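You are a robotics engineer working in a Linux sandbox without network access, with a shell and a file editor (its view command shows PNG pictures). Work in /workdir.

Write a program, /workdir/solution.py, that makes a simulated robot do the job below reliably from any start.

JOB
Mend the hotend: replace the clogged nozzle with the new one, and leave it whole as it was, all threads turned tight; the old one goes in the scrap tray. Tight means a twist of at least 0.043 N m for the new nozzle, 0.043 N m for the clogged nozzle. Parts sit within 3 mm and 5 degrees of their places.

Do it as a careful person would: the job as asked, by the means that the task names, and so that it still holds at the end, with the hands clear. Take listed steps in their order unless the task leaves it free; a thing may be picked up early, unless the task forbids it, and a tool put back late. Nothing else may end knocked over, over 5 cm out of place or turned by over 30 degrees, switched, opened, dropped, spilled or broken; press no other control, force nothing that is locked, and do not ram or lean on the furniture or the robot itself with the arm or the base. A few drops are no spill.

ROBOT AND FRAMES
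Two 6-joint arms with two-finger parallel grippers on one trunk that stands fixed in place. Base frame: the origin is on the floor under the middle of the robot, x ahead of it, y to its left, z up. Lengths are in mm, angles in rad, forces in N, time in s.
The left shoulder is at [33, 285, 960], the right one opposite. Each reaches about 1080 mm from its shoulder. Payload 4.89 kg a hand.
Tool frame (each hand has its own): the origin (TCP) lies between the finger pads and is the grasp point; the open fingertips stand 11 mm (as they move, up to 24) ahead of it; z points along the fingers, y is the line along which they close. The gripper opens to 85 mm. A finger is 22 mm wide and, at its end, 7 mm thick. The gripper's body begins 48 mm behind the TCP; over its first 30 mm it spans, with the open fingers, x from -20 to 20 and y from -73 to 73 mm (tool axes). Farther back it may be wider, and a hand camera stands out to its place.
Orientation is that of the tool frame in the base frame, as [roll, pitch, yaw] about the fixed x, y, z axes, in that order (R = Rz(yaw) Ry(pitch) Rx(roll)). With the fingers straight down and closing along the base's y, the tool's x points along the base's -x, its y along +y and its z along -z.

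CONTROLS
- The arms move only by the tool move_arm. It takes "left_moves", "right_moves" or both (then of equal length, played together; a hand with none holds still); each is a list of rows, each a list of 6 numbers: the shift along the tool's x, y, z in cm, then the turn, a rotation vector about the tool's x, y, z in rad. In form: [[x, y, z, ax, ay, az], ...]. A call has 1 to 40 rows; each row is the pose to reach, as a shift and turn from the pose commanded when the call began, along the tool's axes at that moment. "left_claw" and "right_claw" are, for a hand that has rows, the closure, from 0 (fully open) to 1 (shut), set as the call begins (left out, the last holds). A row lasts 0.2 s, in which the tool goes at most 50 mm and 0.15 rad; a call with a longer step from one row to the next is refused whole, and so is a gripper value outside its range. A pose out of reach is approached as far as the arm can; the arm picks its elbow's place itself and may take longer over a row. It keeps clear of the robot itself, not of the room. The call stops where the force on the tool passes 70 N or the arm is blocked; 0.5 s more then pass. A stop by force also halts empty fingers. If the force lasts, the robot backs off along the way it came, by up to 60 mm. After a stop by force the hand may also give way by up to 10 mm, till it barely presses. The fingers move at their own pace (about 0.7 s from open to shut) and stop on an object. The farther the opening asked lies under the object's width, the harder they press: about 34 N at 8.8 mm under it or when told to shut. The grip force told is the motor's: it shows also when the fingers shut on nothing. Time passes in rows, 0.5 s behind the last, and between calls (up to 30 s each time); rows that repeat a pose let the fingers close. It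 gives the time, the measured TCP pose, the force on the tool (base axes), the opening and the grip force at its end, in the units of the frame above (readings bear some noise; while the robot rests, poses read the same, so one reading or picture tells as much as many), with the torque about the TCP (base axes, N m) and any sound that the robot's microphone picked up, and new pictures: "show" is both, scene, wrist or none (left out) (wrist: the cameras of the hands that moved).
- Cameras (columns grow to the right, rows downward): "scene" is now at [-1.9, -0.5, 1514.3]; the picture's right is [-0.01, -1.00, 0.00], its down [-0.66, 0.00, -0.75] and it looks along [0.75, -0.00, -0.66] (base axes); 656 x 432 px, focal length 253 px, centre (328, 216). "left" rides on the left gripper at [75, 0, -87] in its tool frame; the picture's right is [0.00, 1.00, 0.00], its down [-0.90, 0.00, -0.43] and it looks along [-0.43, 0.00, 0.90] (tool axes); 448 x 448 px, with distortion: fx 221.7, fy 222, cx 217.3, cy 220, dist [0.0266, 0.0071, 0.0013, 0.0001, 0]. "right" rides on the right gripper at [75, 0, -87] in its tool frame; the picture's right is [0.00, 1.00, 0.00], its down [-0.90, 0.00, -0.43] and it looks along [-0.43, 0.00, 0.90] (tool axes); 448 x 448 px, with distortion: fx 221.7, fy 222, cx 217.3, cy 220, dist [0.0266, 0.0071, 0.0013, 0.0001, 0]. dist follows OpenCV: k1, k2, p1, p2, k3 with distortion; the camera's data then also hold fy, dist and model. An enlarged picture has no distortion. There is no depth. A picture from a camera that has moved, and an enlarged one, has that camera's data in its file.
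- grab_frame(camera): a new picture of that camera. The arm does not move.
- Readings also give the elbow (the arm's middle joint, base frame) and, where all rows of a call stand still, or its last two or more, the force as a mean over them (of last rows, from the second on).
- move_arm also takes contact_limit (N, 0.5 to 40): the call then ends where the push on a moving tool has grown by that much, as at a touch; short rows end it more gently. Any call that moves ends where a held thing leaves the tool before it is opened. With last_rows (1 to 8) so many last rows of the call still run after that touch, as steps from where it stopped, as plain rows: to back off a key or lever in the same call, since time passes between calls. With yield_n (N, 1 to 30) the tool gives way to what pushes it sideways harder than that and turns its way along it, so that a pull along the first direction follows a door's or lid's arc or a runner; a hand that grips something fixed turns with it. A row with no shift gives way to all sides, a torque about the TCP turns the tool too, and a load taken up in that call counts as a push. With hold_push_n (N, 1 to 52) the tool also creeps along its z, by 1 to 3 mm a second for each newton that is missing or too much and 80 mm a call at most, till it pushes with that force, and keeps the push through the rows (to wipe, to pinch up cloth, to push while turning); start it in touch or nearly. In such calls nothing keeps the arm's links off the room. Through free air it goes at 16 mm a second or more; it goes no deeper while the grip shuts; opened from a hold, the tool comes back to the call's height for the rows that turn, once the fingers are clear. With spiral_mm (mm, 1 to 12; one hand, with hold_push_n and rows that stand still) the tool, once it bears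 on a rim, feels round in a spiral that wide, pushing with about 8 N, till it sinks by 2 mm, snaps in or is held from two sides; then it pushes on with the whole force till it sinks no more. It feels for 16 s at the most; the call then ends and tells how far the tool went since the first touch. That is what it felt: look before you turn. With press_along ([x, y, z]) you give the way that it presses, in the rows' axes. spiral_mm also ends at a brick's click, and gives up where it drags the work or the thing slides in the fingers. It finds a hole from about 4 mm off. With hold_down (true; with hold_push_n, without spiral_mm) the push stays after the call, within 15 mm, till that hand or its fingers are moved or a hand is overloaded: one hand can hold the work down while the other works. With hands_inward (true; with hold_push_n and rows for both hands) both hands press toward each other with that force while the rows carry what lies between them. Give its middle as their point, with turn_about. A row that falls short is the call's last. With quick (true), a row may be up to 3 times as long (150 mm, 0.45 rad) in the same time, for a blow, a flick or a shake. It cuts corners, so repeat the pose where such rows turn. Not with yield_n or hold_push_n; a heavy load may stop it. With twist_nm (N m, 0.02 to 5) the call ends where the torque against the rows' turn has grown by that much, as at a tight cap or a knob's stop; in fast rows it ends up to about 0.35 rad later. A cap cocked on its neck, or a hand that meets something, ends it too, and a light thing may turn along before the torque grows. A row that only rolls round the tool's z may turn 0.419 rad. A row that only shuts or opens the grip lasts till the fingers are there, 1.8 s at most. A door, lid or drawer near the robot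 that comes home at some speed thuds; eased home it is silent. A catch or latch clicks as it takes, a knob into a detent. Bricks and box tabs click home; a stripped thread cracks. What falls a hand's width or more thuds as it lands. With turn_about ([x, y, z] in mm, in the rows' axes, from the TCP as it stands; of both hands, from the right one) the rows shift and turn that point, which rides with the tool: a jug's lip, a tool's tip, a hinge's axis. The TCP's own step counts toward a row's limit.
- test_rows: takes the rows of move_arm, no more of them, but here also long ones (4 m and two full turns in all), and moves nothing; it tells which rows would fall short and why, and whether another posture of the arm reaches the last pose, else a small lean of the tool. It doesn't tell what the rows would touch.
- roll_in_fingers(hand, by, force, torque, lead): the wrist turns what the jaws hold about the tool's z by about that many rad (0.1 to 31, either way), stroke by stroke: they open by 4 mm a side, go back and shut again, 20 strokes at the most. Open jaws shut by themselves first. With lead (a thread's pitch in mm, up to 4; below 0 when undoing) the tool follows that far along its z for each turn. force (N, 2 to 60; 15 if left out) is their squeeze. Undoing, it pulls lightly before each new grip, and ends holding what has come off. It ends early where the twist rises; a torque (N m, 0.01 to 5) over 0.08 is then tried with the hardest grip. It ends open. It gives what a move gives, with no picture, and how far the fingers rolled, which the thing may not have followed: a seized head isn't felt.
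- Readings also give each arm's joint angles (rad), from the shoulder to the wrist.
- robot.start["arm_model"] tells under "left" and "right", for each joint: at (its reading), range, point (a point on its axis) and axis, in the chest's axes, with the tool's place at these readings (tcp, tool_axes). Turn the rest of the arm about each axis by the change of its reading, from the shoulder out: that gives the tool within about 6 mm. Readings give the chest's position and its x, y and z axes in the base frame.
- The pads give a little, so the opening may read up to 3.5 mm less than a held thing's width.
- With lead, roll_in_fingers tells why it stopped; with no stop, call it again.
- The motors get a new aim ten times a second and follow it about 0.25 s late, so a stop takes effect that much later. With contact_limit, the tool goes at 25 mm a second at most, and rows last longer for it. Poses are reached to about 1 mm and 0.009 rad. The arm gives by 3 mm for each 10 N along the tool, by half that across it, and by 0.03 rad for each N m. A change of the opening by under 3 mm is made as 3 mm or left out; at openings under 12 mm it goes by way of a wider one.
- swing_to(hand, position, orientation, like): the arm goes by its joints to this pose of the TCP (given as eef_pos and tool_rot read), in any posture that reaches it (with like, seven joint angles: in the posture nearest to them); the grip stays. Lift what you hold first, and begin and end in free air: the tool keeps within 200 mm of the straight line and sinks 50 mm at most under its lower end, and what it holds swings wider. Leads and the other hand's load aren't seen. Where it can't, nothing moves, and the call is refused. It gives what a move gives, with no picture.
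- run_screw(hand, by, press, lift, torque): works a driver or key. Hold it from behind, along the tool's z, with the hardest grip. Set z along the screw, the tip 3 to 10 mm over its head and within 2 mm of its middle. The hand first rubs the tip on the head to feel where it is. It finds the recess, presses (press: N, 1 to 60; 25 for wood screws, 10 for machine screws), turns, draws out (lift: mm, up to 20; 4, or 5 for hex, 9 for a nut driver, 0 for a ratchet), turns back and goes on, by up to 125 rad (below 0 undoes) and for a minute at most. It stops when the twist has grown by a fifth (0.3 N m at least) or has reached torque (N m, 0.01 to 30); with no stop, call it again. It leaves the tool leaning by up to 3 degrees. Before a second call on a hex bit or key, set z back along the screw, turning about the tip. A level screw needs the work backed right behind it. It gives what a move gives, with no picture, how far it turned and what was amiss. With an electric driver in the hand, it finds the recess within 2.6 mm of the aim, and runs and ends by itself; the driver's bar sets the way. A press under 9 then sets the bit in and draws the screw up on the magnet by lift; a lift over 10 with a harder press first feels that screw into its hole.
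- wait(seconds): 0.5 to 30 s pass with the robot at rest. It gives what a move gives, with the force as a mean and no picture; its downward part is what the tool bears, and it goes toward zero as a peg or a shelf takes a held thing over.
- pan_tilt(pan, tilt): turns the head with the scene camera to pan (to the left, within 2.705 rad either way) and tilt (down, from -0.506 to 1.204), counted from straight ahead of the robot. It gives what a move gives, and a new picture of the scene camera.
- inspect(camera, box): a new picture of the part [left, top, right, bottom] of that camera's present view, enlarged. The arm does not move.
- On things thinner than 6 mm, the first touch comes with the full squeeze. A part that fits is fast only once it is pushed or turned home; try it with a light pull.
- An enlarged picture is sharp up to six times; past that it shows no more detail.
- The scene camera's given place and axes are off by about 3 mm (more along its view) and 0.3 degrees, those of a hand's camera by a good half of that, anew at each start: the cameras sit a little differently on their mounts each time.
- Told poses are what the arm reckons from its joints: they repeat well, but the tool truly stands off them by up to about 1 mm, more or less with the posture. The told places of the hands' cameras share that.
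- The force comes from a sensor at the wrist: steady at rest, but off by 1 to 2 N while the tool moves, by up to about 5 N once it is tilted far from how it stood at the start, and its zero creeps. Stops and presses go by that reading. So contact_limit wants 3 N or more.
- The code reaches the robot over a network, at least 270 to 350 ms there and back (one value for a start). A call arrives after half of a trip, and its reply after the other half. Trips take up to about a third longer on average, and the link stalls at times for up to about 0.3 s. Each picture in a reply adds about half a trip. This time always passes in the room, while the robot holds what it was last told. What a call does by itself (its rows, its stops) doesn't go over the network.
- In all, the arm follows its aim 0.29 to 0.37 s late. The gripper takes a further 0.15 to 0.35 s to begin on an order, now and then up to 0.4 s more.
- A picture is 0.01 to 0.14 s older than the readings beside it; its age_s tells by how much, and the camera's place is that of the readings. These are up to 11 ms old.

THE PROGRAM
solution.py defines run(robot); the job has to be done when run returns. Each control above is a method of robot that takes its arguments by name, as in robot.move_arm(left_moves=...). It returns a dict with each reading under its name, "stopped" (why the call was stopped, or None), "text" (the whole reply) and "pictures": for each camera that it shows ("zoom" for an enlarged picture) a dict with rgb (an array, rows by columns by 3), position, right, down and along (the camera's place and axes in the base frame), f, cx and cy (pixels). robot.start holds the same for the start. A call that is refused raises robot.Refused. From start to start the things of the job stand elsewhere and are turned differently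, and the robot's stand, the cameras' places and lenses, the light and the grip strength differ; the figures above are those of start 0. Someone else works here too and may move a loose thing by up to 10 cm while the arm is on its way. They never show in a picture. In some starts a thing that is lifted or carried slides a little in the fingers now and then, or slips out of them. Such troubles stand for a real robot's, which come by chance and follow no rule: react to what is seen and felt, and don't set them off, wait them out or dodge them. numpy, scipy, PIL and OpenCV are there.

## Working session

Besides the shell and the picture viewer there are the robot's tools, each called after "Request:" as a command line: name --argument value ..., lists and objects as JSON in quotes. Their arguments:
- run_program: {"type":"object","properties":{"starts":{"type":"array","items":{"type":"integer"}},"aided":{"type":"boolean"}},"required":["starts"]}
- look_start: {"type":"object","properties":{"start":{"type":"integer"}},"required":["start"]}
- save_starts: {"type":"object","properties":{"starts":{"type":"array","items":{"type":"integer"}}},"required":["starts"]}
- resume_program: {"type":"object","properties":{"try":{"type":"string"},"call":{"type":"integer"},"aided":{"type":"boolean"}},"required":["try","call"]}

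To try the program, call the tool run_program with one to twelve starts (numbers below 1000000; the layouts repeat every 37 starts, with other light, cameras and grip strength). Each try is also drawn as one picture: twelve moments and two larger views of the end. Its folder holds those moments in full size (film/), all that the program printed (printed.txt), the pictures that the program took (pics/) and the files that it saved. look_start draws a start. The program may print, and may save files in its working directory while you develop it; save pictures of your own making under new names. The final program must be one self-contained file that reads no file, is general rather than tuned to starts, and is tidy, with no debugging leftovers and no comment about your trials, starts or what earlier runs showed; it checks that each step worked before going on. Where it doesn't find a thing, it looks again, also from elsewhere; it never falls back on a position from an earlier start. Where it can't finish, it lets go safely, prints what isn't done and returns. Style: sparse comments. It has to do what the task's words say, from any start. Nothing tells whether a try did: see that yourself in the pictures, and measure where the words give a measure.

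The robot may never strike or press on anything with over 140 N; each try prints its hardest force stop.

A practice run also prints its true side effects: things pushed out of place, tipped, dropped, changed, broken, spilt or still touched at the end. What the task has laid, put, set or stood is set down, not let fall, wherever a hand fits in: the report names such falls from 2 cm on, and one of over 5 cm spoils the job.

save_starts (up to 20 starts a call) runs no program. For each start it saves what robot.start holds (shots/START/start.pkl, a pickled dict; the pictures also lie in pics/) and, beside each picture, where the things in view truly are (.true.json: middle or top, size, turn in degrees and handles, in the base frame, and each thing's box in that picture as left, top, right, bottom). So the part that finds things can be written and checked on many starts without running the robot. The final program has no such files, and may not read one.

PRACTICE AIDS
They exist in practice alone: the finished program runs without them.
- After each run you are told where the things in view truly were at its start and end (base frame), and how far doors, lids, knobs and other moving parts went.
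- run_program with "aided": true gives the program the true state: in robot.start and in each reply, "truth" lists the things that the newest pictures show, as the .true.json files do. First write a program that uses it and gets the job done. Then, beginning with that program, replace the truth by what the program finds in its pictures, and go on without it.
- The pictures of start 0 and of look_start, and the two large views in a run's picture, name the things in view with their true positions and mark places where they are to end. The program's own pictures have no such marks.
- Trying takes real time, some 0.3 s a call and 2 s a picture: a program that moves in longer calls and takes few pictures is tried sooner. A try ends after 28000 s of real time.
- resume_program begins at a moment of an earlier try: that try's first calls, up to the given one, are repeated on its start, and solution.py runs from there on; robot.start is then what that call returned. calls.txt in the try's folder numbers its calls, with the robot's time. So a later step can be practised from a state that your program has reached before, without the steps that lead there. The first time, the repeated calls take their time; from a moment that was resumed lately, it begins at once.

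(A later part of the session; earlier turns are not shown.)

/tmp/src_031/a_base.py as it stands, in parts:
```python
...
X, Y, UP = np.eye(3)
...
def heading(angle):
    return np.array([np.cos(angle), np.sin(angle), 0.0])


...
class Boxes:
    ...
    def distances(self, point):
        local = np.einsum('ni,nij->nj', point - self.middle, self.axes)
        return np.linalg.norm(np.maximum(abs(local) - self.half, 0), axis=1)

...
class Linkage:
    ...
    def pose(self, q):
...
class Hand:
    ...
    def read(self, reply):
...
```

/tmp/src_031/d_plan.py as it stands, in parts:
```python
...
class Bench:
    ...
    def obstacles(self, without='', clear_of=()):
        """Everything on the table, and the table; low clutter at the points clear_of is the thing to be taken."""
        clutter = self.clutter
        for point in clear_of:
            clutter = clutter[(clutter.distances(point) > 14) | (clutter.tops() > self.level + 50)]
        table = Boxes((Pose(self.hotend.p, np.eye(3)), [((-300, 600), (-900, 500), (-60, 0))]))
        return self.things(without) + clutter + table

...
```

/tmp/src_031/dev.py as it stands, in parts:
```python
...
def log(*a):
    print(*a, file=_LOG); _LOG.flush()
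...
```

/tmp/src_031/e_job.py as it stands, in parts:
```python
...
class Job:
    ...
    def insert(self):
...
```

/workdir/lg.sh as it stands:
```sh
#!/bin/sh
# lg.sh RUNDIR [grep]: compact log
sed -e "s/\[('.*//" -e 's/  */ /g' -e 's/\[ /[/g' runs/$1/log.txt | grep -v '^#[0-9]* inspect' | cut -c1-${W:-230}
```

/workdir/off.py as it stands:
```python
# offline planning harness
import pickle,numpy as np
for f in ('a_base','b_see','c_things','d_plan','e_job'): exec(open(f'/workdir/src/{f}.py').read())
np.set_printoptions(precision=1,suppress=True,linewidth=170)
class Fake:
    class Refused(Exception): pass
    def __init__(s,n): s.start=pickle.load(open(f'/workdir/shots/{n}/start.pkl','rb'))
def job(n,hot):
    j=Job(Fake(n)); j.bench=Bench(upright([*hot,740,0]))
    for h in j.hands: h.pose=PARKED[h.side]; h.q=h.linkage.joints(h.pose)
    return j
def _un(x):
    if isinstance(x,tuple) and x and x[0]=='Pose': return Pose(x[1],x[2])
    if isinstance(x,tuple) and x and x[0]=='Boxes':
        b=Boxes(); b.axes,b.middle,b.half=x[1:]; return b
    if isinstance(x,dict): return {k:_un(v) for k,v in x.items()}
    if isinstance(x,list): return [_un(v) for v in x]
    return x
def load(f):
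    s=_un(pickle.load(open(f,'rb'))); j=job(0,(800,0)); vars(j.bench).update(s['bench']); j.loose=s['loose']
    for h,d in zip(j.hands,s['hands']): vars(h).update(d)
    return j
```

```bash
cd /workdir; W=300 ./lg.sh 032_start297 | sed -n '/lay_in_tray/,$p' | grep -v ' fit ' | head -90
```

```text
 route clogged carry<lay_in_tray back -3 minx 825 top 890 rows 52
#40 230 R carry<lay_in_tray<remove_clogged [930.8 -271.9 890. ] F [-0.1 0.4 -1.3] tz -0.04 o 13.0 33.7 
#41 234 R carry<lay_in_tray<remove_clogged [945.5 -296.3 825.9] F [-0.3 0.4 -1.2] tz -0.03 o 13.0 33.8 
#43 237 R approach<lower<set_down [945.3 -296.2 804.2] F [-0.5 0.6 -0.8] tz -0.02 o 13.0 33.2 
#44 240 R touch<lower<set_down [946.3 -296.3 791.9] F [0.4 0.7 0.1] tz -0.04 o 13.0 33.9 ['TOUCH'] 
#45 242 R let_go<set_down<lay_in_tray [946.2 -296.3 791.9] F [-0.1 0.7 -0.4] tz -0.05 o 23.8 0.1 
#46 244 R shift<set_down<lay_in_tray [946.3 -296.5 837.4] F [-0.2 0.2 -1.1] tz 0.0 o 23.8 0.0 
#47 247 R face<spot_nozzle<remove_clogged [937.4 -318.9 879.1] F [0. 0.5 -1.9] tz -0.05 o 59.8 0.1 
#49 254 R travel<park<hand_for [479.7 -570. 1018.7] F [0.4 -0.1 -0.3] tz 0.0 o 59.8 0.0 
#50 261 L face<spot_nozzle<fetch_new [986.7 72.8 854.5] F [-0.7 0.9 0.4] tz -0.01 o 85.3 0.0 
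#52 268 L travel<park<hover [478.3 448.1 1019.2] F [-0.2 -0.2 -0.5] tz 0.0 o 85.3 0.0 
#53 276 R hover<take_any_way<fetch_new [996.2 64.2 802.6] F [-1.3 0.2 -3.2] tz -0.14 o 45.7 0.1 
#55 278 R grip<pinch<take_any_way [996.2 64.1 802.5] F [-1.3 0. -3.4] tz -0.12 o 45.7 0.1 
#56 281 R approach<lower<pinch [998.2 66.5 787.9] F [-2. 2.1 -2.6] tz -0.25 o 45.7 0.1 ['the right forearm leant on something, up to 57 N', 'hardest press of base, trunk or arm so far: 51 N', 'stops so far: 1', 'stopped in row 10 (right hand): the arm was blocked; the commanded pose is now the measu
!! TROUBLE ('the right arm stopped: stopped in row 10 (right hand): the arm was blocked; the commanded pose is now the measured one',) approach<lower<pinch<take_any_way
#57 wait recover<attempt 
#58 292 R travel<park<hand_for [481.1 -570.9 1019.7] F [0.3 0.3 -0.5] tz -0.01 o 45.7 0.2 ['the right forearm leant on something, up to 11 N', 'hardest press of base, trunk or arm so far: 51 N', 'stops so far: 1'] 
#59 299 L face<spot_nozzle<fetch_new [984.5 71.5 854. ] F [-0.3 0.6 0.2] tz 0.0 o 85.3 0.1 ['hardest press of base, trunk or arm so far: 51 N', 'stops so far: 1'] 
#61 306 L travel<park<hover [480.2 449.6 1021.9] F [-0.2 0.4 -0.1] tz 0.0 o 85.3 0.1 ['hardest press of base, trunk or arm so far: 51 N', 'stops so far: 1'] 
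#62 314 R hover<take_any_way<fetch_new [1000.7 60.2 801.8] F [-1.3 0. -3.2] tz -0.11 o 45.7 0.1 ['hardest press of base, trunk or arm so far: 51 N', 'stops so far: 1'] 
#64 317 R grip<pinch<take_any_way [1000.8 60. 802. ] F [-1.4 -0.2 -3. ] tz -0.11 o 45.7 0.2 ['hardest press of base, trunk or arm so far: 51 N', 'stops so far: 1'] 
#65 320 R approach<lower<pinch [996.3 73.2 796.7] F [-0.9 -0.3 -2.8] tz -0.07 o 45.7 0.0 ['the right forearm leant on something, up to 60 N', 'hardest press of base, trunk or arm so far: 51 N', 'stops so far: 2', 'stopped in row 10 (right hand): the arm was blocked (forearm on something outside); th
!! TROUBLE ('the right arm stopped: stopped in row 10 (right hand): the arm was blocked (forearm on something outside); the commanded pose is now the measured one',) approach<lower<pinch<take_any_way
#66 wait recover<attempt 
#67 331 R travel<park<survey [479.4 -569.8 1019.9] F [0.8 -0.2 -0.1] tz 0.0 o 45.7 0.1 ['hardest press of base, trunk or arm so far: 51 N', 'stops so far: 2'] 
#68 grab_frame scene scene_views<survey<attempt 
#70 338 L face<overview<survey [808.7 -14.7 977.2] F [-0.1 0.7 0.3] tz 0.0 o 85.3 0.0 ['hardest press of base, trunk or arm so far: 51 N', 'stops so far: 2'] 
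#72 343 L travel<park<survey [479.8 449.7 1019.7] F [0.2 0.4 -0.2] tz 0.01 o 85.3 0.0 ['hardest press of base, trunk or arm so far: 51 N', 'stops so far: 2'] 
#73 349 R face<overview<survey [809.8 -272.9 980.9] F [0.4 0.1 -0.9] tz 0.0 o 59.8 0.0 ['hardest press of base, trunk or arm so far: 51 N', 'stops so far: 2'] 
#75 355 R travel<park<hand_for [480.6 -570.1 1020.7] F [1. 0.6 -1.3] tz -0.02 o 59.8 0.0 ['hardest press of base, trunk or arm so far: 51 N', 'stops so far: 2'] 
#76 361 L face<spot_nozzle<fetch_new [986.2 72.3 855.5] F [-0.2 0.5 0.3] tz 0.01 o 85.3 0.1 ['hardest press of base, trunk or arm so far: 51 N', 'stops so far: 2'] 
#78 368 L hover<take_any_way<fetch_new [1008.5 68.9 805.6] F [-0.5 0.8 0. ] tz 0.01 o 40.3 0.0 ['hardest press of base, trunk or arm so far: 51 N', 'stops so far: 2'] 
#80 371 L grip<pinch<take_any_way [1008.4 68.8 805.5] F [-0.2 0.6 -0.1] tz 0.02 o 27.4 0.0 ['hardest press of base, trunk or arm so far: 51 N', 'stops so far: 2'] 
#81 374 L approach<lower<pinch [1009.1 65.6 772.6] F [0. 0.7 0.3] tz 0.0 o 27.4 0.0 ['hardest press of base, trunk or arm so far: 51 N', 'stops so far: 2'] 
#82 376 L touch<lower<pinch [1009.4 65.5 766. ] F [-0.2 0.5 0.7] tz 0.03 o 27.7 0.1 ['hardest press of base, trunk or arm so far: 51 N', 'stops so far: 2', 'TOUCH'] 
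#83 378 L pinch<take_any_way<fetch_new [1009.2 65.6 767. ] F [0. 0.5 0.4] tz 0.03 o 27.4 0.0 ['hardest press of base, trunk or arm so far: 51 N', 'stops so far: 2'] 
#84 380 L grip<pinch<take_any_way [1009.2 65.6 767.1] F [-0.3 0.8 0. ] tz 0.02 o 13.0 33.3 ['hardest press of base, trunk or arm so far: 51 N', 'stops so far: 2'] 
#85 382 L shift<pinch<take_any_way [1009.4 65.5 806.9] F [-0.6 0.5 -0.9] tz 0.02 o 13.0 33.5 ['hardest press of base, trunk or arm so far: 51 N', 'stops so far: 2'] 
 route new carry<lay_out back 0 minx 724 top 850 rows 18
#86 387 L carry<lay_out<fetch_new [724.2 -94.4 803.3] F [0.3 0.6 -0.4] tz 0.02 o 13.0 33.9 ['hardest press of base, trunk or arm so far: 51 N', 'stops so far: 2'] 
#87 389 L approach<lower<set_down [724.1 -94.6 779.7] F [0.4 1.2 -0.8] tz 0.01 o 13.0 33.5 ['hardest press of base, trunk or arm so far: 51 N', 'stops so far: 2'] 
#88 393 L touch<lower<set_down [723.6 -93.5 766.9] F [0.3 0.2 0.3] tz 0.02 o 13.0 33.2 ['hardest press of base, trunk or arm so far: 51 N', 'stops so far: 2', 'TOUCH'] 
#89 395 L let_go<set_down<lay_out [723.6 -93.6 766.9] F [0.3 0.3 -0.5] tz 0.02 o 26.3 0.1 ['hardest press of base, trunk or arm so far: 51 N', 'stops so far: 2'] 
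#90 398 L shift<set_down<lay_out [723.6 -93.5 812. ] F [0.2 0.5 -1.4] tz 0.0 o 26.6 0.2 ['hardest press of base, trunk or arm so far: 51 N', 'stops so far: 2'] 
#91 403 L travel<park<hand_for [482.1 450.7 1020.2] F [0.2 0.2 -0.5] tz 0.0 o 26.3 0.0 ['hardest press of base, trunk or arm so far: 51 N', 'stops so far: 2'] 
#92 409 R face<spot_nozzle<fetch_new [696. -89.1 854.5] F [0.5 -0.6 -0.4] tz 0.02 o 59.8 0.2 ['hardest press of base, trunk or arm so far: 51 N', 'stops so far: 2'] 
#94 419 R hover<fetch_new<insert [724. -106.6 803.6] F [-0.2 0.5 -1.5] tz -0.1 o 39.6 0.1 ['hardest press of base, trunk or arm so far: 51 N', 'stops so far: 2'] 
#96 421 R grip<pinch<fetch_new [724.1 -106.6 803.7] F [-0.3 0.5 -1.6] tz -0.11 o 26.3 0.1 ['hardest press of base, trunk or arm so far: 51 N', 'stops so far: 2'] 
#97 424 R approach<lower<pinch [723.2 -106.2 771.4] F [0. 0. -1.7] tz -0.04 o 26.3 0.2 ['hardest press of base, trunk or arm so far: 51 N', 'stops so far: 2'] 
#98 427 R touch<lower<pinch [723. -106.3 764.3] F [-0.4 0.4 -0.1] tz -0.06 o 26.3 0.1 ['hardest press of base, trunk or arm so far: 51 N', 'stops so far: 2', 'TOUCH'] 
#99 428 R pinch<fetch_new<insert [722.8 -106.4 765.2] F [0.1 0.3 -1.5] tz -0.04 o 26.3 0.0 ['hardest press of base, trunk or arm so far: 51 N', 'stops so far: 2'] 
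#100 430 R grip<pinch<fetch_new [722.8 -106.4 765.3] F [0.2 0.1 -0.9] tz -0.02 o 13.0 33.4 ['hardest press of base, trunk or arm so far: 51 N', 'stops so far: 2'] 
#101 432 R shift<pinch<fetch_new [722.9 -106.3 805.3] F [-0.6 0.3 -2.2] tz -0.11 o 13.0 33.5 ['hardest press of base, trunk or arm so far: 51 N', 'stops so far: 2'] 
 route new travel<insert back 0 minx 723 top 890 rows 29
#102 439 R travel<insert<fit_new [805.8 -162. 875.3] F [-0.5 0.6 -2.1] tz -0.07 o 13.0 34.5 ['hardest press of base, trunk or arm so far: 51 N', 'stops so far: 2'] 
#103 441 R approach<insert<fit_new [806.1 -161.8 858.4] F [-0.5 0.5 -2. ] tz -0.04 o 13.0 33.6 ['hardest press of base, trunk or arm so far: 51 N', 'stops so far: 2'] 
#104 447 L face<insert<fit_new [791. -94.1 870.5] F [-0.1 2. -1.1] tz -0.05 o 59.8 0.1 ['hardest press of base, trunk or arm so far: 51 N', 'stops so far: 2'] 
#107 450 R approach<insert<fit_new [806. -161.3 847.9] F [-0.6 0.4 -2. ] tz -0.04 o 13.0 33.9 ['hardest press of base, trunk or arm so far: 51 N', 'stops so far: 2'] 
#108 453 R touch<insert<fit_new [805.6 -161.5 833.7] F [-1. -0.5 -1.9] tz -0.04 o 13.0 33.6 ['hardest press of base, trunk or arm so far: 51 N', 'stops so far: 2'] 
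#109 455 R let_go<insert<fit_new [805.6 -161.4 833.7] F [-0.9 0.1 -2.9] tz -0.05 o 26.6 0.1 ['hardest press of base, trunk or arm so far: 51 N', 'stops so far: 2'] 
#110 457 R shift<insert<fit_new [778.7 -176.7 865.8] F [-0.6 -0.3 -2.2] tz 0.01 o 26.6 0.2 ['hardest press of base, trunk or arm so far: 51 N', 'stops so far: 2'] 
#111 463 L travel<park<insert [482. 450.5 1022.8] F [-0.3 0.6 -0.3] tz 0.01 o 59.8 0.1 ['hardest press of base, trunk or arm so far: 51 N', 'stops so far: 2'] 
#112 467 R travel<grip_collar<tighten [822.3 -152.5 869.5] F [0.6 0.8 -0.2] tz -0.02 o 26.6 0.0 ['hardest press of base, trunk or arm so far: 51 N', 'stops so far: 2'] 
#113 470 R approach<grip_collar<tighten [821.2 -151.1 837. ] F [0.3 1.1 -0.5] tz -0.01 o 26.6 0.2 ['hardest press of base, trunk or arm so far: 51 N', 'stops so far: 2'] 
#114 471 R settle<approach<grip_collar [823.2 -152.5 837. ] F [0.3 0.6 -0.5] tz -0.02 o 26.6 0.0 ['hardest press of base, trunk or arm so far: 51 N', 'stops so far: 2'] 
#115 473 R settle<approach<grip_collar [822.5 -151.6 838. ] F [0.9 0.6 -0.2] tz -0.01 o 26.6 0.1 ['hardest press of base, trunk or arm so far: 51 N', 'stops so far: 2'] 
#116 475 R grip<grip_collar<tighten [822.4 -151.9 838. ] F [1.3 -0.1 0.2] tz 0.0 o 13.0 34.8 ['hardest press of base, trunk or arm so far: 51 N', 'stops so far: 2'] 
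#117 541 R roll<tighten<fit_new [822.5 -151.8 835.9] F [0.8 0.6 -0.1] tz 0.0 o 19.4 0.1 ['hardest press of base, trunk or arm so far: 51 N', 'stops so far: 2', 'fingers rolled: 18.151', 'strokes: 7'] 
#118 588 R roll<tighten<fit_new [823.2 -151.8 835.1] F [1.2 0.4 -0.3] tz -0.02 o 19.4 0.1 ['hardest press of base, trunk or arm so far: 51 N', 'stops so far: 2', 'fingers rolled: 6.72', 'strokes: 5', 'stopped: the twist at the wrist rose to the torque asked for'] 
#119 590 R grip<tighten<fit_new [823.2 -151.8 835.1] F [1.2 0.8 -0.4] tz -0.06 o 13.0 33.4 ['hardest press of base, trunk or arm so far: 51 N', 'stops so far: 2'] 
#120 591 R tighten<fit_new<attempt [823.2 -151.8 835.1] F [1. 0.5 0.2] tz 0.11 o 13.0 33.4 ['hardest press of base, trunk or arm so far: 51 N', 'stops so far: 2'] 
#121 593 R tighten<fit_new<attempt [823.2 -151.9 835.1] F [0.9 0.6 -0.3] tz -0.03 o 25.6 0.0 ['hardest press of base, trunk or arm so far: 51 N', 'stops so far: 2'] 
#122 595 R shift<tighten<fit_new [823.1 -152.1 871.2] F [1.1 0.6 -1.3] tz -0.02 o 25.6 0.1 ['hardest press of base, trunk or arm so far: 51 N', 'stops so far: 2'] 
#123 598 R face<nozzle_height<tighten [786. -179.5 874.9] F [0.1 0.3 -2.5] tz 0.0 o 59.8 0.1 ['hardest press of base, trunk or arm so far: 51 N', 'stops so far: 2'] 
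#125 602 R face<spot_sock<lift_sock [742.4 -267.4 824.1] F [0.7 0.6 -0.6] tz -0.02 o 59.8 0.1 ['hardest press of base, trunk or arm so far: 51 N', 'stops so far: 2'] 
#127 607 R face<sightings<spot_sock [719.4 -288.7 936.8] F [0.9 -0.2 -1.9] tz 0.04 o 59.8 0.0 ['hardest press of base, trunk or arm so far: 51 N', 'stops so far: 2'] 
#129 611 R face<spot_sock<lift_sock [677. -282.9 817.6] F [0.1 0.8 -0.9] tz -0.03 o 59.8 0.1 ['hardest press of base, trunk or arm so far: 51 N', 'stops so far: 2'] 
#131 615 R travel<lift_sock<put_sock_on [686.7 -255.5 807.7] F [0.9 0.8 -0.2] tz 0.0 o 44.6 0.0 ['hardest press of base, trunk or arm so far: 51 N', 'stops so far: 2'] 
#132 619 R approach<lift_sock<put_sock_on [687.2 -255.9 766.2] F [1.1 0.2 -0.3] tz -0.01 o 44.6 0.0 ['hardest press of base, trunk or arm so far: 51 N', 'stops so far: 2'] 
#133 621 R grip<lift_sock<put_sock_on [687.3 -255.9 766.3] F [0.9 0.2 -0.1] tz 0.0 o 21.6 3.3 ['hardest press of base, trunk or arm so far: 51 N', 'stops so far: 2'] 
#134 624 R shift<lift_sock<put_sock_on [687.1 -255.9 802.2] F [1. 0.1 -0.6] tz 0.01 o 21.6 3.1 ['hardest press of base, trunk or arm so far: 51 N', 'stops so far: 2'] 
 route sock travel<push_sock_on back 0 minx 687 top 890 rows 13
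#135 628 R travel<push_sock_on<put_sock_on [822.6 -152.3 868.7] F [0.9 0.2 0. ] tz 0.01 o 21.6 3.3 ['hardest press of base, trunk or arm so far: 51 N', 'stops so far: 2'] 
#137 630 R approach<push_sock_on<put_sock_on [822.5 -152.3 857.3] F [0.5 0.7 0.1] tz -0.03 o 21.6 3.0 ['hardest press of base, trunk or arm so far: 51 N', 'stops so far: 2'] 
#138 634 R touch<push_sock_on<put_sock_on [822.7 -152.1 833.7] F [1.8 0.8 -0.2] tz -0.02 o 26.6 18.9 ['hardest press of base, trunk or arm so far: 51 N', 'stops so far: 2'] 
#139 647 R push_sock_on<put_sock_on<attempt [822.7 -151.9 805.1] F [2.4 0.1 0.2] tz 0.02 o 26.3 17.7 ['the right tool went since the first touch: [0.1, 0.2, -22.8]', 'heard: snap', 'hardest press of base, trunk or arm so far: 51 N', 'stops so far: 2', 'stopped in row 12 (right hand): it sank and bea
#140 649 R let_go<push_sock_on<put_sock_on [823.1 -151.9 806.4] F [0.4 0.7 -0.5] tz -0.03 o 44.6 0.1 ['hardest press of base, trunk or arm so far: 51 N', 'stops so far: 2'] 
#141 652 R shift<push_sock_on<put_sock_on [823.1 -151.8 849.5] F [0.5 0.9 -0.3] tz -0.03 o 44.6 0.1 ['hardest press of base, trunk or arm so far: 51 N', 'stops so far: 2'] 
#142 654 R travel<sock_on_hotend<put_sock_on [822.6 -151.9 876.8] F [1.2 0.7 -1.4] tz -0.02 o 44.6 0.0 ['hardest press of base, trunk or arm so far: 51 N', 'stops so far: 2'] 
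#144 660 R travel<measure_sock<put_sock_on [822.6 -151.9 868.6] F [0.7 0.4 -0.7] tz 0.01 o 85.0 0.0 ['hardest press of base, trunk or arm so far: 51 N', 'stops so far: 2'] 
```

```bash
cd /workdir; W=260 ./lg.sh 032_start318 | sed -n '/sight_nozzle/,/put_sock_on/p' | head -50
```

```text
 fit sight_nozzle<insert [63] [822.7 -152.6 740.4] moved [0.3 -0.3 0.7] turn 0.0 share 0.94
 fit sight_nozzle<insert [64] [822.1 -151.7 739.7] moved [-0.5 1. -0.6] turn 0.0 share 0.66
 fit sight_nozzle<insert [63, 64] [821.6 -154.2 849. ] moved [-0.4 -1.1 0.9] turn 2.0 share 0.81
#65 294 R approach<insert<fit_new [806.9 -161.4 847.3] F [-3.1 2.6 0. ] tz -0.37 o 12.7 36.7 
#66 297 R touch<insert<fit_new [806.1 -161.9 834.6] F [-2.7 1.8 0.5] tz -0.34 o 12.7 36.6 ['TOUCH'] 
#67 299 R let_go<insert<fit_new [806.1 -161.8 834.8] F [-2.5 2.6 0. ] tz -0.33 o 27.2 0.1 
#68 301 R shift<insert<fit_new [779.3 -178.3 867.2] F [-2.8 2.5 -0.6] tz -0.35 o 27.2 0.1 
#69 307 L travel<park<insert [480.5 450.3 1020.1] F [0.3 0.1 0. ] tz -0.02 o 85.2 0.1 
#70 311 R travel<grip_collar<tighten [822.3 -152.3 869.5] F [-0.3 0.1 0.6] tz 0.05 o 27.2 0.0 
#71 314 R approach<grip_collar<tighten [822.4 -152.1 837.2] F [0.2 0.3 0.7] tz 0.0 o 27.2 0.1 
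#72 316 R grip<grip_collar<tighten [822.6 -152.1 837.4] F [0.7 0.5 0.3] tz 0.01 o 12.7 37.1 
#73 381 R roll<tighten<fit_new [823. -152.2 834.4] F [-0.4 0.2 0. ] tz 0.04 o 19.6 0.0 ['fingers rolled: 18.151', 'strokes: 7'] 
#74 409 R roll<tighten<fit_new [823.3 -152. 834.3] F [-0.3 -0.1 0.4] tz -0.01 o 19.6 0.0 ['fingers rolled: 1.274', 'strokes: 2', 'stopped: the twist at the wrist rose to the torque asked for'] 
#75 411 R grip<tighten<fit_new [823.4 -152. 834.5] F [-0.1 -0.1 0.8] tz -0.01 o 12.7 36.6 
#76 412 R tighten<fit_new<attempt [823.4 -152. 834.5] F [-0.4 -0.1 -0.1] tz 0.05 o 12.7 36.9 
#77 414 R tighten<fit_new<attempt [823.4 -152. 834.5] F [-0.1 -0.1 0. ] tz 0.04 o 25.6 0.0 
#78 416 R shift<tighten<fit_new [823.2 -152.2 870. ] F [-0.4 -0.3 -0.1] tz 0.01 o 25.6 0.0 
!! TROUBLE ('the new nozzle is not home and tight',) tighten<fit_new<attempt
#79 wait recover<attempt 
#80 422 R recover<attempt [823.2 -151.9 910.6] F [-0.4 -0.3 -0.3] tz 0.02 o 25.6 0.2 
#81 424 R travel<grip_collar<tighten [822.3 -153. 869.1] F [-0.2 -0.1 0.1] tz 0.03 o 25.6 0.0 
#82 427 R approach<grip_collar<tighten [822.7 -152.1 837.2] F [-0.1 0. 0. ] tz 0.03 o 25.6 0.1 
#83 429 R grip<grip_collar<tighten [822.7 -152.1 837.3] F [0. -0.6 0.2] tz 0.03 o 12.7 36.7 
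#84 456 R roll<tighten<fit_new [823.2 -151.9 836.5] F [-0.4 -0.4 0.1] tz 0.0 o 19.2 0.0 ['fingers rolled: 4.677', 'strokes: 4', 'stopped: the twist at the wrist rose to the torque asked for'] 
#85 458 R grip<tighten<fit_new [823.2 -151.9 836.5] F [-0.6 -0.2 -0.1] tz 0.0 o 12.7 37.0 
#86 459 R tighten<fit_new<attempt [823.2 -151.9 836.5] F [-0.2 -0.2 0.5] tz 0.09 o 12.7 36.8 
#87 461 R tighten<fit_new<attempt [823.2 -151.9 836.5] F [-0.1 0.1 0.6] tz 0.01 o 26.4 0.1 
#88 464 R shift<tighten<fit_new [823. -151.9 872.4] F [-0.4 0.2 -0.1] tz 0.0 o 26.4 0.1 
#89 468 R face<nozzle_height<tighten [786.8 -179.9 875.4] F [-2.5 1.9 0.4] tz -0.26 o 60.5 0.1 
 fit nozzle_height<tighten [90] [822.7 -152.9 740.1] moved [0.4 -0.6 0.4] turn 0.0 share 0.68
 fit nozzle_height<tighten [90] [822.7 -152.8 815.1] moved [-0. 0.1 -1.3] turn 0.0 share 0.78
#91 472 R face<spot_sock<lift_sock [742.9 -267.4 824.8] F [0.1 0. 0.3] tz 0.0 o 60.5 0.0 
 fit fit_sock<sock_candidates [92] [746.4 -268.2 749.8] moved [0.4 -0.3 -0.1] turn 0.2 share 1.0
 fit fit_sock<sock_candidates [92] [745.2 -268.5 751.2] moved [-0.8 -0.5 -0. ] turn 0.4 share 0.97
 fit hole_seen<spot_sock [92] [746.3 -268.2 750. ] moved [-0. 0. 0.1] turn 0.0 share 1.0
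#93 474 R travel<lift_sock<put_sock_on [746.5 -269. 807.6] F [-0.7 -0.3 0.2] tz 0.04 o 45.2 0.1 
```

View /workdir/runs/032_start297/film.png

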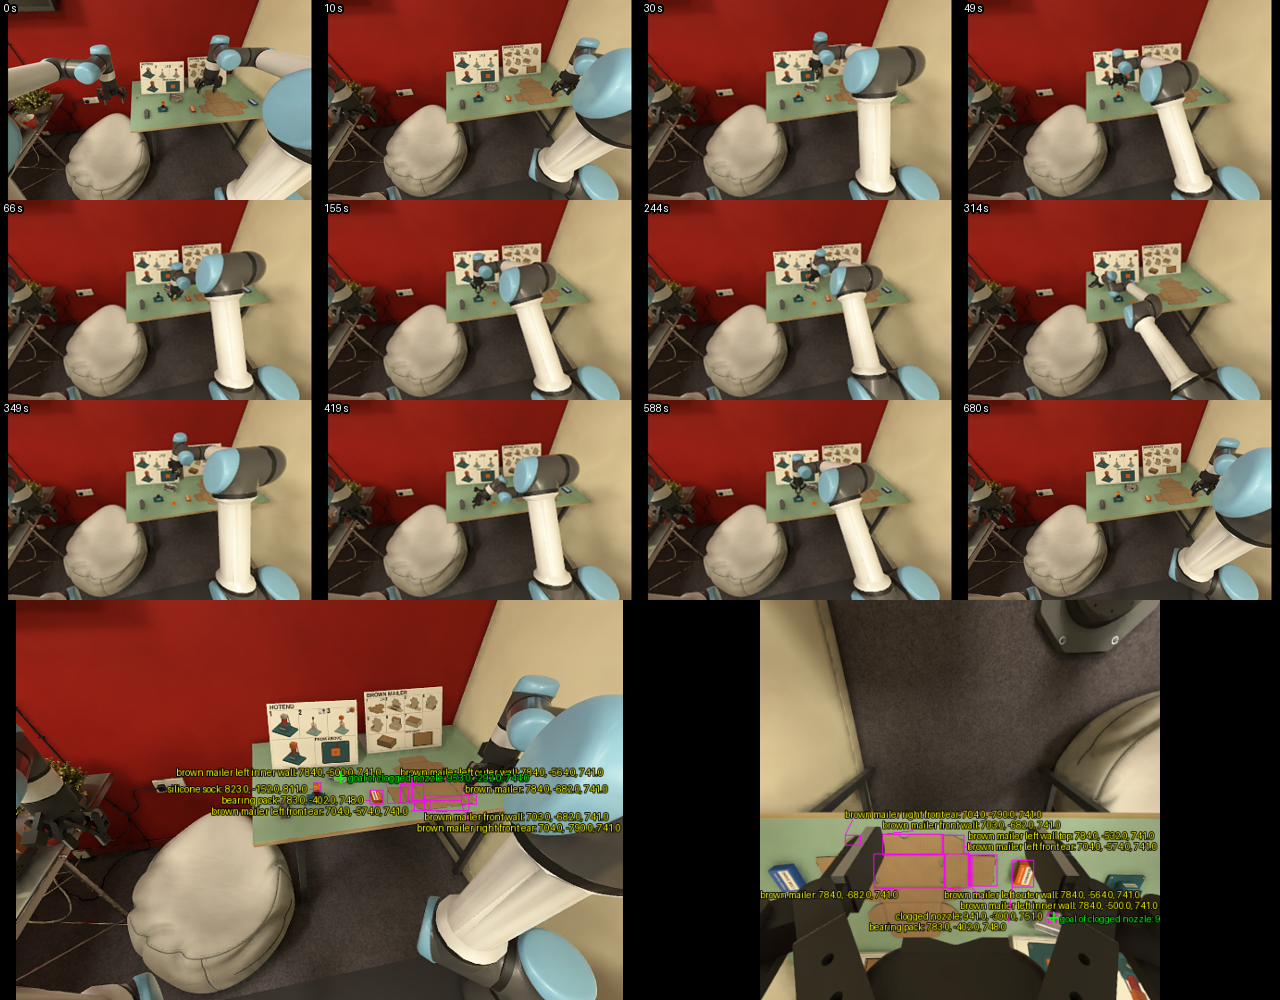

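```bash
cd /workdir; ls runs/032_start297/*.pkl; cat > /tmp/t7.py <<'E'
import sys,glob; sys.path.insert(0,'/workdir')
from off import *
j=job(0,(800,0)); m=j.robot.start['arm_model']['right']
print(np.array(m['point'])); print(np.round(np.array(m['axis']),2).tolist()); print(m['tcp'],m['at'])
L=j.right.linkage; print(vars(L))
for f in sorted(glob.glob('/workdir/runs/032_start297/state_*.pkl')):
    j=load(f); h=j.right; q=h.q; s=L.sign
    out, across = heading(-s*q[0]), heading(-s*q[0]+np.pi/2)
    upper, fore, link = (out*np.sin(a)+UP*np.cos(a) for a in (q[1], q[1]+q[2], q[1]+q[2]-q[3]+np.pi/2))
    elbow=L.base+L.upper*upper; end=elbow+L.fore*fore; w1=end+L.offset*across; w2=w1+L.wrist*link
    print(f,h.pose.p,np.round(h.pose.R[:,2],2).tolist(),'elbow',elbow,'end',end,'w1',w1,'w2',w2)
    ob=j.bench.obstacles()
    for name,a,b in (('fore',elbow,end),('w1',end-20*across*np.sign(L.offset),w1),('w2',w1,w2),('hand',w2,w2+100*h.pose.R[:,2])):
        d=[(ob.distances(a+(b-a)*t).min(),t,ob.middle[ob.distances(a+(b-a)*t).argmin()]) for t in np.linspace(0,1,21)]
        print('  ',name,min(d,key=first))
E
python3 /tmp/t7.py; grep -l "leant" runs/*/log.txt; grep -c "" runs/032_start297/calls.txt; cat src/c_things.py | sed -n 1,70p
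```

```text
runs/032_start297/state_056.pkl
runs/032_start297/state_065.pkl
[[  60.  -420.     0. ]
 [  78.8 -283.3    0. ]
 [  78.8 -283.3    0. ]
 [  72.3 -414.6  424.8]
 [ 453.  -466.9  347.2]
 [ 470.2 -341.1  347.2]
 [ 569.3 -354.7  247.2]]
[[0.0, 0.0, 1.0], [0.14, 0.99, 0.0], [0.0, 0.0, 0.0], [0.14, 0.99, 0.0], [-0.14, -0.99, 0.0], [-0.99, 0.14, 0.0], [-0.0, 0.0, -1.0]]
[569.3, -354.6, 105.2] [-0.13648, 0.02688, 0.0, 1.74306, 1.76994, 1.57062, -0.13666]
{'sign': -1.0, 'base': array([  60.1, -419.8,  960.1]), 'upper': np.float64(424.9534043634596), 'fore': np.float64(392.0325732954419), 'offset': np.float64(133.95868281340205), 'hand': np.float64(241.98874), 'wrist': np.float64(100.0425453713739), 'limits': array([[-3. ,  3. ],
       [-1.7,  2. ],
       [ 0. ,  2.9],
       [-1.2,  4.8],
       [-3. ,  3. ],
       [-3.1,  3.1]])}
/workdir/runs/032_start297/state_056.pkl [998.2  66.5 787.9] [0.53, 0.64, -0.56] elbow [ 473.3 -320.4  957.9] end [ 839.1 -232.5  848. ] w1 [ 807.8 -102.2  848. ] w2 [871.1 -87.  923.9]
   fore (np.float64(79.67336187679106), np.float64(1.0), array([ 822.4, -151.9,  788. ]))
   w1 (np.float64(38.442192378073855), np.float64(0.6000000000000001), array([ 822.4, -151.9,  788. ]))
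   w2 (np.float64(54.67047368400395), np.float64(0.0), array([ 822.4, -151.9,  788. ]))
   hand (np.float64(128.02630042771432), np.float64(1.0), array([ 972.4, -351.9,  709.5]))
/workdir/runs/032_start297/state_065.pkl [996.3  73.2 796.7] [0.53, 0.64, -0.56] elbow [ 472.5 -317.1  963.8] end [ 838.1 -226.1  855.8] w1 [805.8 -96.1 855.8] w2 [868.2 -80.6 932.5]
   fore (np.float64(78.46774553738389), np.float64(1.0), array([ 822.4, -151.9,  788. ]))
   w1 (np.float64(46.27437945904933), np.float64(0.6000000000000001), array([ 822.4, -151.9,  788. ]))
   w2 (np.float64(64.657800496255), np.float64(0.0), array([ 822.4, -151.9,  788. ]))
   hand (np.float64(136.98389037641232), np.float64(1.0), array([ 972.4, -351.9,  709.5]))
runs/032_start297/log.txt
150
# ---------------------------------------------------------------- the things

TABLE_HEIGHT = 740.0
PLATE_TOP, BLOCK_TOP, SOCK_SEAT = 5.0, 70.0, 71.25
COLLAR_RADIUS, COLLAR_HALF, TUBE_END, TIP_END = 6.5, 4.3, 26.5, -11.1
TRAY_FLOOR, TRAY_RIM = 4.0, 22.0

# The sock's frame: its middle, y along its longer side, z toward its closed top.
SOCK_SIZE = np.array([23.0, 27.0, 20.5])
SOCK = [(np.vstack([prism(11.5, 13.5, (-10.25, 9.25), 1.7), prism(10.5, 12.5, (10.25,), 1)]), 'orange')]
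SOCK_HOLE = [(lathe((10.25, 3.7)), None)]
SOCK_LIMITS = [np.outer(SOCK_SIZE / 2, (-1, 1))]
SOCK_RESTS = [np.eye(3), *[turn(Y, -np.pi / 2) @ turn(UP, k * np.pi / 2) for k in range(4)], turn(Y, np.pi)]

# The hotend's frame: on the table under the nozzle, x toward the wire.
STAND = [(prism(33, 41, (0, PLATE_TOP), 3), 'teal')]
DRESSED = STAND + [(SOCK[0][0] + UP * SOCK_SEAT, 'orange')]
COLUMN = [(lathe((29, 10.3), (57, 10.3)), 'red'), (prism(9, 11, (59, BLOCK_TOP)), None)]
HOTEND_LIMITS = [((-33, 33), (-41, 41), (0, PLATE_TOP)), ((-16, 16), (-15, 15), (0, 27)),
                 ((-11, 11), (-20, 20), (0, 27)), ((-14, 14), (-18, 18), (0, 27)),
                 ((-11, 11), (-11, 11), (27, BLOCK_TOP)), ((9, 23), (-2, 2), (0, BLOCK_TOP - 3))]
SEATED_LIMITS = [((-6.5, 6.5), (-6.5, 6.5), (BLOCK_TOP, 90))]

# A nozzle's frame: the middle of the knurled collar, z toward the tube.
COLLAR, TIP = lathe((-COLLAR_HALF, 6.35), (COLLAR_HALF, 6.35)), lathe((-COLLAR_HALF, 3.2), (-7.3, 3.2), (TIP_END, 0.6))
THREAD, TUBE = lathe((COLLAR_HALF, 2.7), (12.6, 2.7)), lathe((12.6, 1.95), (TUBE_END, 1.95))
NOZZLES = dict(new=[(COLLAR, 'red'), (TIP, 'brass'), (THREAD, 'brass'), (TUBE, None)],
               clogged=[(COLLAR, 'dark'), (TIP, 'dark'), (THREAD, 'dark'), (TUBE, None)])
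NOZZLE_POINTS = np.vstack([COLLAR, TIP, TUBE])
NOZZLE_LIMITS = (-6.5, 6.5), (-6.5, 6.5), (TIP_END, TUBE_END)

# The tray's frame: on the table under its middle, x along its longer side.
TRAY = [(prism(55, 42.5, (TRAY_RIM - 3, TRAY_RIM), 6), 'steel')]
TRAY_LIMITS = [((-55, 55), (-43, 43), (0, TRAY_FLOOR)),
               ((-57, -49), (-44, 44), (0, TRAY_RIM)), ((49, 57), (-44, 44), (0, TRAY_RIM)),
               ((-57, 57), (-44, -37), (0, TRAY_RIM)), ((-57, 57), (37, 44), (0, TRAY_RIM))]


def pads(opening):
    """The inner parts of the finger pads, with their rounded ends."""
    tip, arc = fingertip(opening), np.linspace(0, np.pi / 2, 6)
    side = [(s * (6 + 5 * np.cos(a)), tip - 5 + 5 * np.sin(a)) for s in (-1, 1) for a in arc]
    side += [(-11, tip - 36), (11, tip - 36)]
    return [(np.array([(x, s * (opening / 2 + y), z) for x, z in side for y in (0.3, 20)]), None) for s in (1, -1)]


def upright(x):
    return Pose(x[:3], turn(UP, x[3]))


def lying(x):
    """A nozzle's pose from its place, the heading of its tube and its pitch; y is level."""
    return Pose(x[:3], turn(UP, x[3]) @ turn(Y, np.pi / 2 - x[4]))


def nudged(pose):
    """Poses round a given one, by a shift and a turn about the base's axes."""
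    return lambda x: Pose(pose.p + x[:3], Rotation.from_rotvec(x[3:]).as_matrix() @ pose.R)


def refine(views, model, pose, shift, spin, span=4.0):
    """Fit a model near a pose; shift and spin tell how far off it may be, along and about the base's axes."""
    spread = np.maximum([*np.broadcast_to(shift, 3), *np.broadcast_to(spin, 3)], 1e-4)
    x, share = fit(views, model, nudged(pose), np.zeros(6), spread, span)
    return nudged(pose)(x), share


def mean_colour(view, name, points, unseen):
    return np.nan_to_num(view.colour(name, points), nan=unseen).mean(-1)
```

View /workdir/start0/pics/000_scene.png

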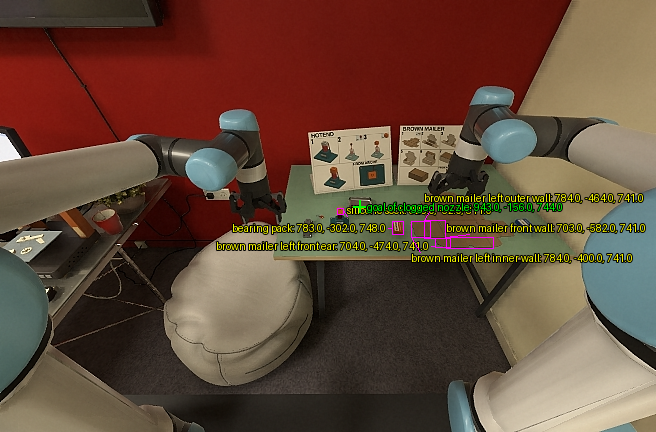

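```bash
cd /workdir; cat > /tmp/tw.py <<'E'
import glob,re
for f in sorted(glob.glob('/workdir/runs/0[23]*/log.txt')):
    L=open(f).read().split('\n'); out=[]
    for i,l in enumerate(L):
        if ' roll<tighten' in l:
            m=re.search(r'rolled: ([-\d.]+).*strokes: (\d+)',l); out.append(f"{float(m[1]):.1f}/{m[2]}"+('*' if 'twist' in l else ''))
        if ' grip<tighten' in l and i+2<len(L):
            tz=[float(re.search(r'tz ([-\d.]+)',x)[1]) for x in L[i:i+3] if ' tz ' in x]; out.append(str(tz))
    if out: print(f.split('/')[3],' '.join(out))
E
python3 /tmp/tw.py; cat > /tmp/st.py <<'E'
import pickle
s=pickle.load(open('/workdir/shots/0/start.pkl','rb')); print(s.keys())
E
python3 /tmp/st.py
```

```text
020_start15 18.2/7 6.7/6* [0.01, 0.08, 0.01]
020_start2 9.0/7* [-0.02, 0.02, -0.01] 15.0/8* [-0.02, 0.15, 0.0]
020_start20 18.2/7 6.8/5* [0.03, 0.15, 0.01]
020_start21 18.2/7 6.8/5* [-0.05, 0.2, 0.03]
020_start29 18.2/7 7.2/5* [0.02, 0.13, 0.01]
020_start36 17.3/8 7.3/5* [-0.01, 0.11, -0.01]
021_start13 18.0/7 7.3/5* [-0.01, 0.14, 0.0]
021_start40 18.2/7 7.2/5* [-0.04, 0.13, -0.01]
021_start41 18.2/7 6.7/6* [0.04, 0.12, -0.01]
021_start42 18.0/7 7.2/5* [-0.01, 0.12, -0.01]
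021_start44 18.0/7 7.2/5* [0.0, 0.13, 0.0]
021_start45 18.0/7 7.2/5* [-0.04, 0.2, 0.0]
021_start46 18.0/7 7.2/5* [-0.03, 0.14, 0.01]
021_start47 18.0/7 7.2/5* [-0.03, 0.15, 0.03]
021_start48 18.2/7 6.7/6* [-0.03, 0.13, -0.01]
021_start49 18.2/7 7.2/5* [-0.01, 0.12, 0.0]
021_start51 18.2/7 6.8/5* [0.01, 0.12, 0.0]
022_start1 18.2/7 6.8/5* [-0.08, 0.07, -0.01]
022_start13 18.2/7 7.2/5* [-0.05, 0.14, -0.01]
022_start16 18.0/7 7.2/5* [0.0, 0.15, 0.01]
022_start17 18.0/7 7.2/5* [-0.03, 0.16, 0.02]
022_start27 18.0/7 7.2/5* [-0.01, 0.15, 0.02]
022_start6 18.2/7 7.2/5* [-0.03, 0.13, -0.02]
023_start19 18.2/7 6.7/6* 0.1/2*
024_start24 18.2/7 7.5/5* [0.0, 0.14, 0.01]
024_start25 18.2/7 7.2/5* [-0.04, 0.13, -0.02]
024_start26 18.0/7 7.2/5* [-0.02, 0.14, 0.0]
024_start28 18.0/7 7.2/6* [-0.02, 0.08, 0.0]
024_start30 18.2/7 6.8/5* [-0.04, 0.19, 0.0]
024_start31 18.0/7 7.2/5* [0.0, 0.12, -0.01]
024_start32 18.2/7 6.7/6* [-0.08, 0.06, -0.03]
024_start33 18.0/7 7.1/6* [-0.02, 0.12, 0.01]
024_start34 18.2/7 7.2/5* [-0.03, 0.14, 0.0]
024_start35 18.2/7 7.1/5* [-0.02, 0.11, -0.01]
025_start19 18.2/7 6.8/5* [-0.05, 0.14, 0.0]
025_start2 18.0/7 7.1/6* [-0.04, 0.15, -0.01]
025_start23 18.0/7 6.9/5* [-0.04, 0.16, 0.0]
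026_start10 18.0/7 7.2/5* [-0.04, 0.17, 0.01]
026_start22 18.2/7 6.8/5* [-0.01, 0.15, 0.0]
026_start5 18.0/7 7.2/5* [-0.02, 0.13, 0.0]
026_start7 18.0/7 7.2/5* [-0.01, 0.14, 0.01]
026_start8 18.0/7 7.3/5* [-0.06, 0.17, 0.01]
026_start9 18.0/7 7.2/5* [-0.04, 0.18, 0.0]
027_start13 18.0/7 7.3/5* [-0.03, 0.13, -0.02]
027_start22 18.2/7 6.8/5* [-0.01, 0.13, -0.01]
028_start112 18.2/7 6.7/5* [-0.06, 0.08, -0.01]
028_start113 18.0/7 7.2/5* [-0.03, 0.17, 0.0]
028_start124 18.0/7 7.3/5* [0.0, 0.13, 0.02]
028_start126 18.2/7 6.7/5* [0.03, 0.17, 0.01]
028_start127 18.0/7 7.2/5* [0.01, 0.16, 0.02]
028_start132 18.2/7 6.8/5* [0.05, 0.14, 0.01]
029_start147 18.0/7 7.2/5* [0.0, 0.15, 0.02]
030_start161 18.0/7 7.2/5* [-0.07, 0.14, 0.0]
030_start175 18.0/7 7.1/6* [0.0, 0.07, 0.0]
030_start184 18.0/7 7.3/5* [0.02, 0.14, 0.01]
030_start221 18.0/7 7.2/5* [-0.02, 0.19, 0.0]
030_start258 18.0/7 7.2/5* [-0.02, 0.11, -0.03]
032_start297 18.2/7 6.7/5* [-0.06, 0.11, -0.03]
032_start308 18.2/7 7.3/5* [-0.05, 0.13, 0.0]
032_start309 18.0/7 7.2/5* [0.05, 0.16, 0.01]
032_start310 18.2/7 6.7/6* [0.02, 0.09, 0.0]
032_start311 18.2/7 6.7/5* [0.02, 0.13, 0.01]
032_start312 18.0/7 7.2/5* [-0.07, 0.1, -0.04]
032_start313 18.0/7 7.2/5* [-0.02, 0.14, 0.0]
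032_start314 18.2/7 6.7/6* [0.0, 0.08, 0.0]
032_start315 18.2/7 6.8/5* [0.01, 0.17, 0.01]
032_start316 18.2/7 7.1/6* [-0.01, 0.08, 0.0]
032_start317 18.2/7 6.5/7* [-0.02, 0.14, 0.0]
032_start318 18.2/7 1.3/2* [-0.01, 0.05, 0.04] 4.7/4* [0.0, 0.09, 0.01]
dict_keys(['stopped', 'text', 't', 'left_eef_pos', 'left_tool_rot', 'left_contact_force', 'left_torque', 'left_opening', 'left_grasp_force', 'left_joint angles', 'left_elbow', 'right_eef_pos', 'right_tool_rot', 'right_contact_force', 'right_torque', 'right_opening', 'right_grasp_force', 'right_joint angles', 'right_elbow', 'chest position', 'chest axes', 'head pan, tilt', 'pictures', 'arm_model'])
```

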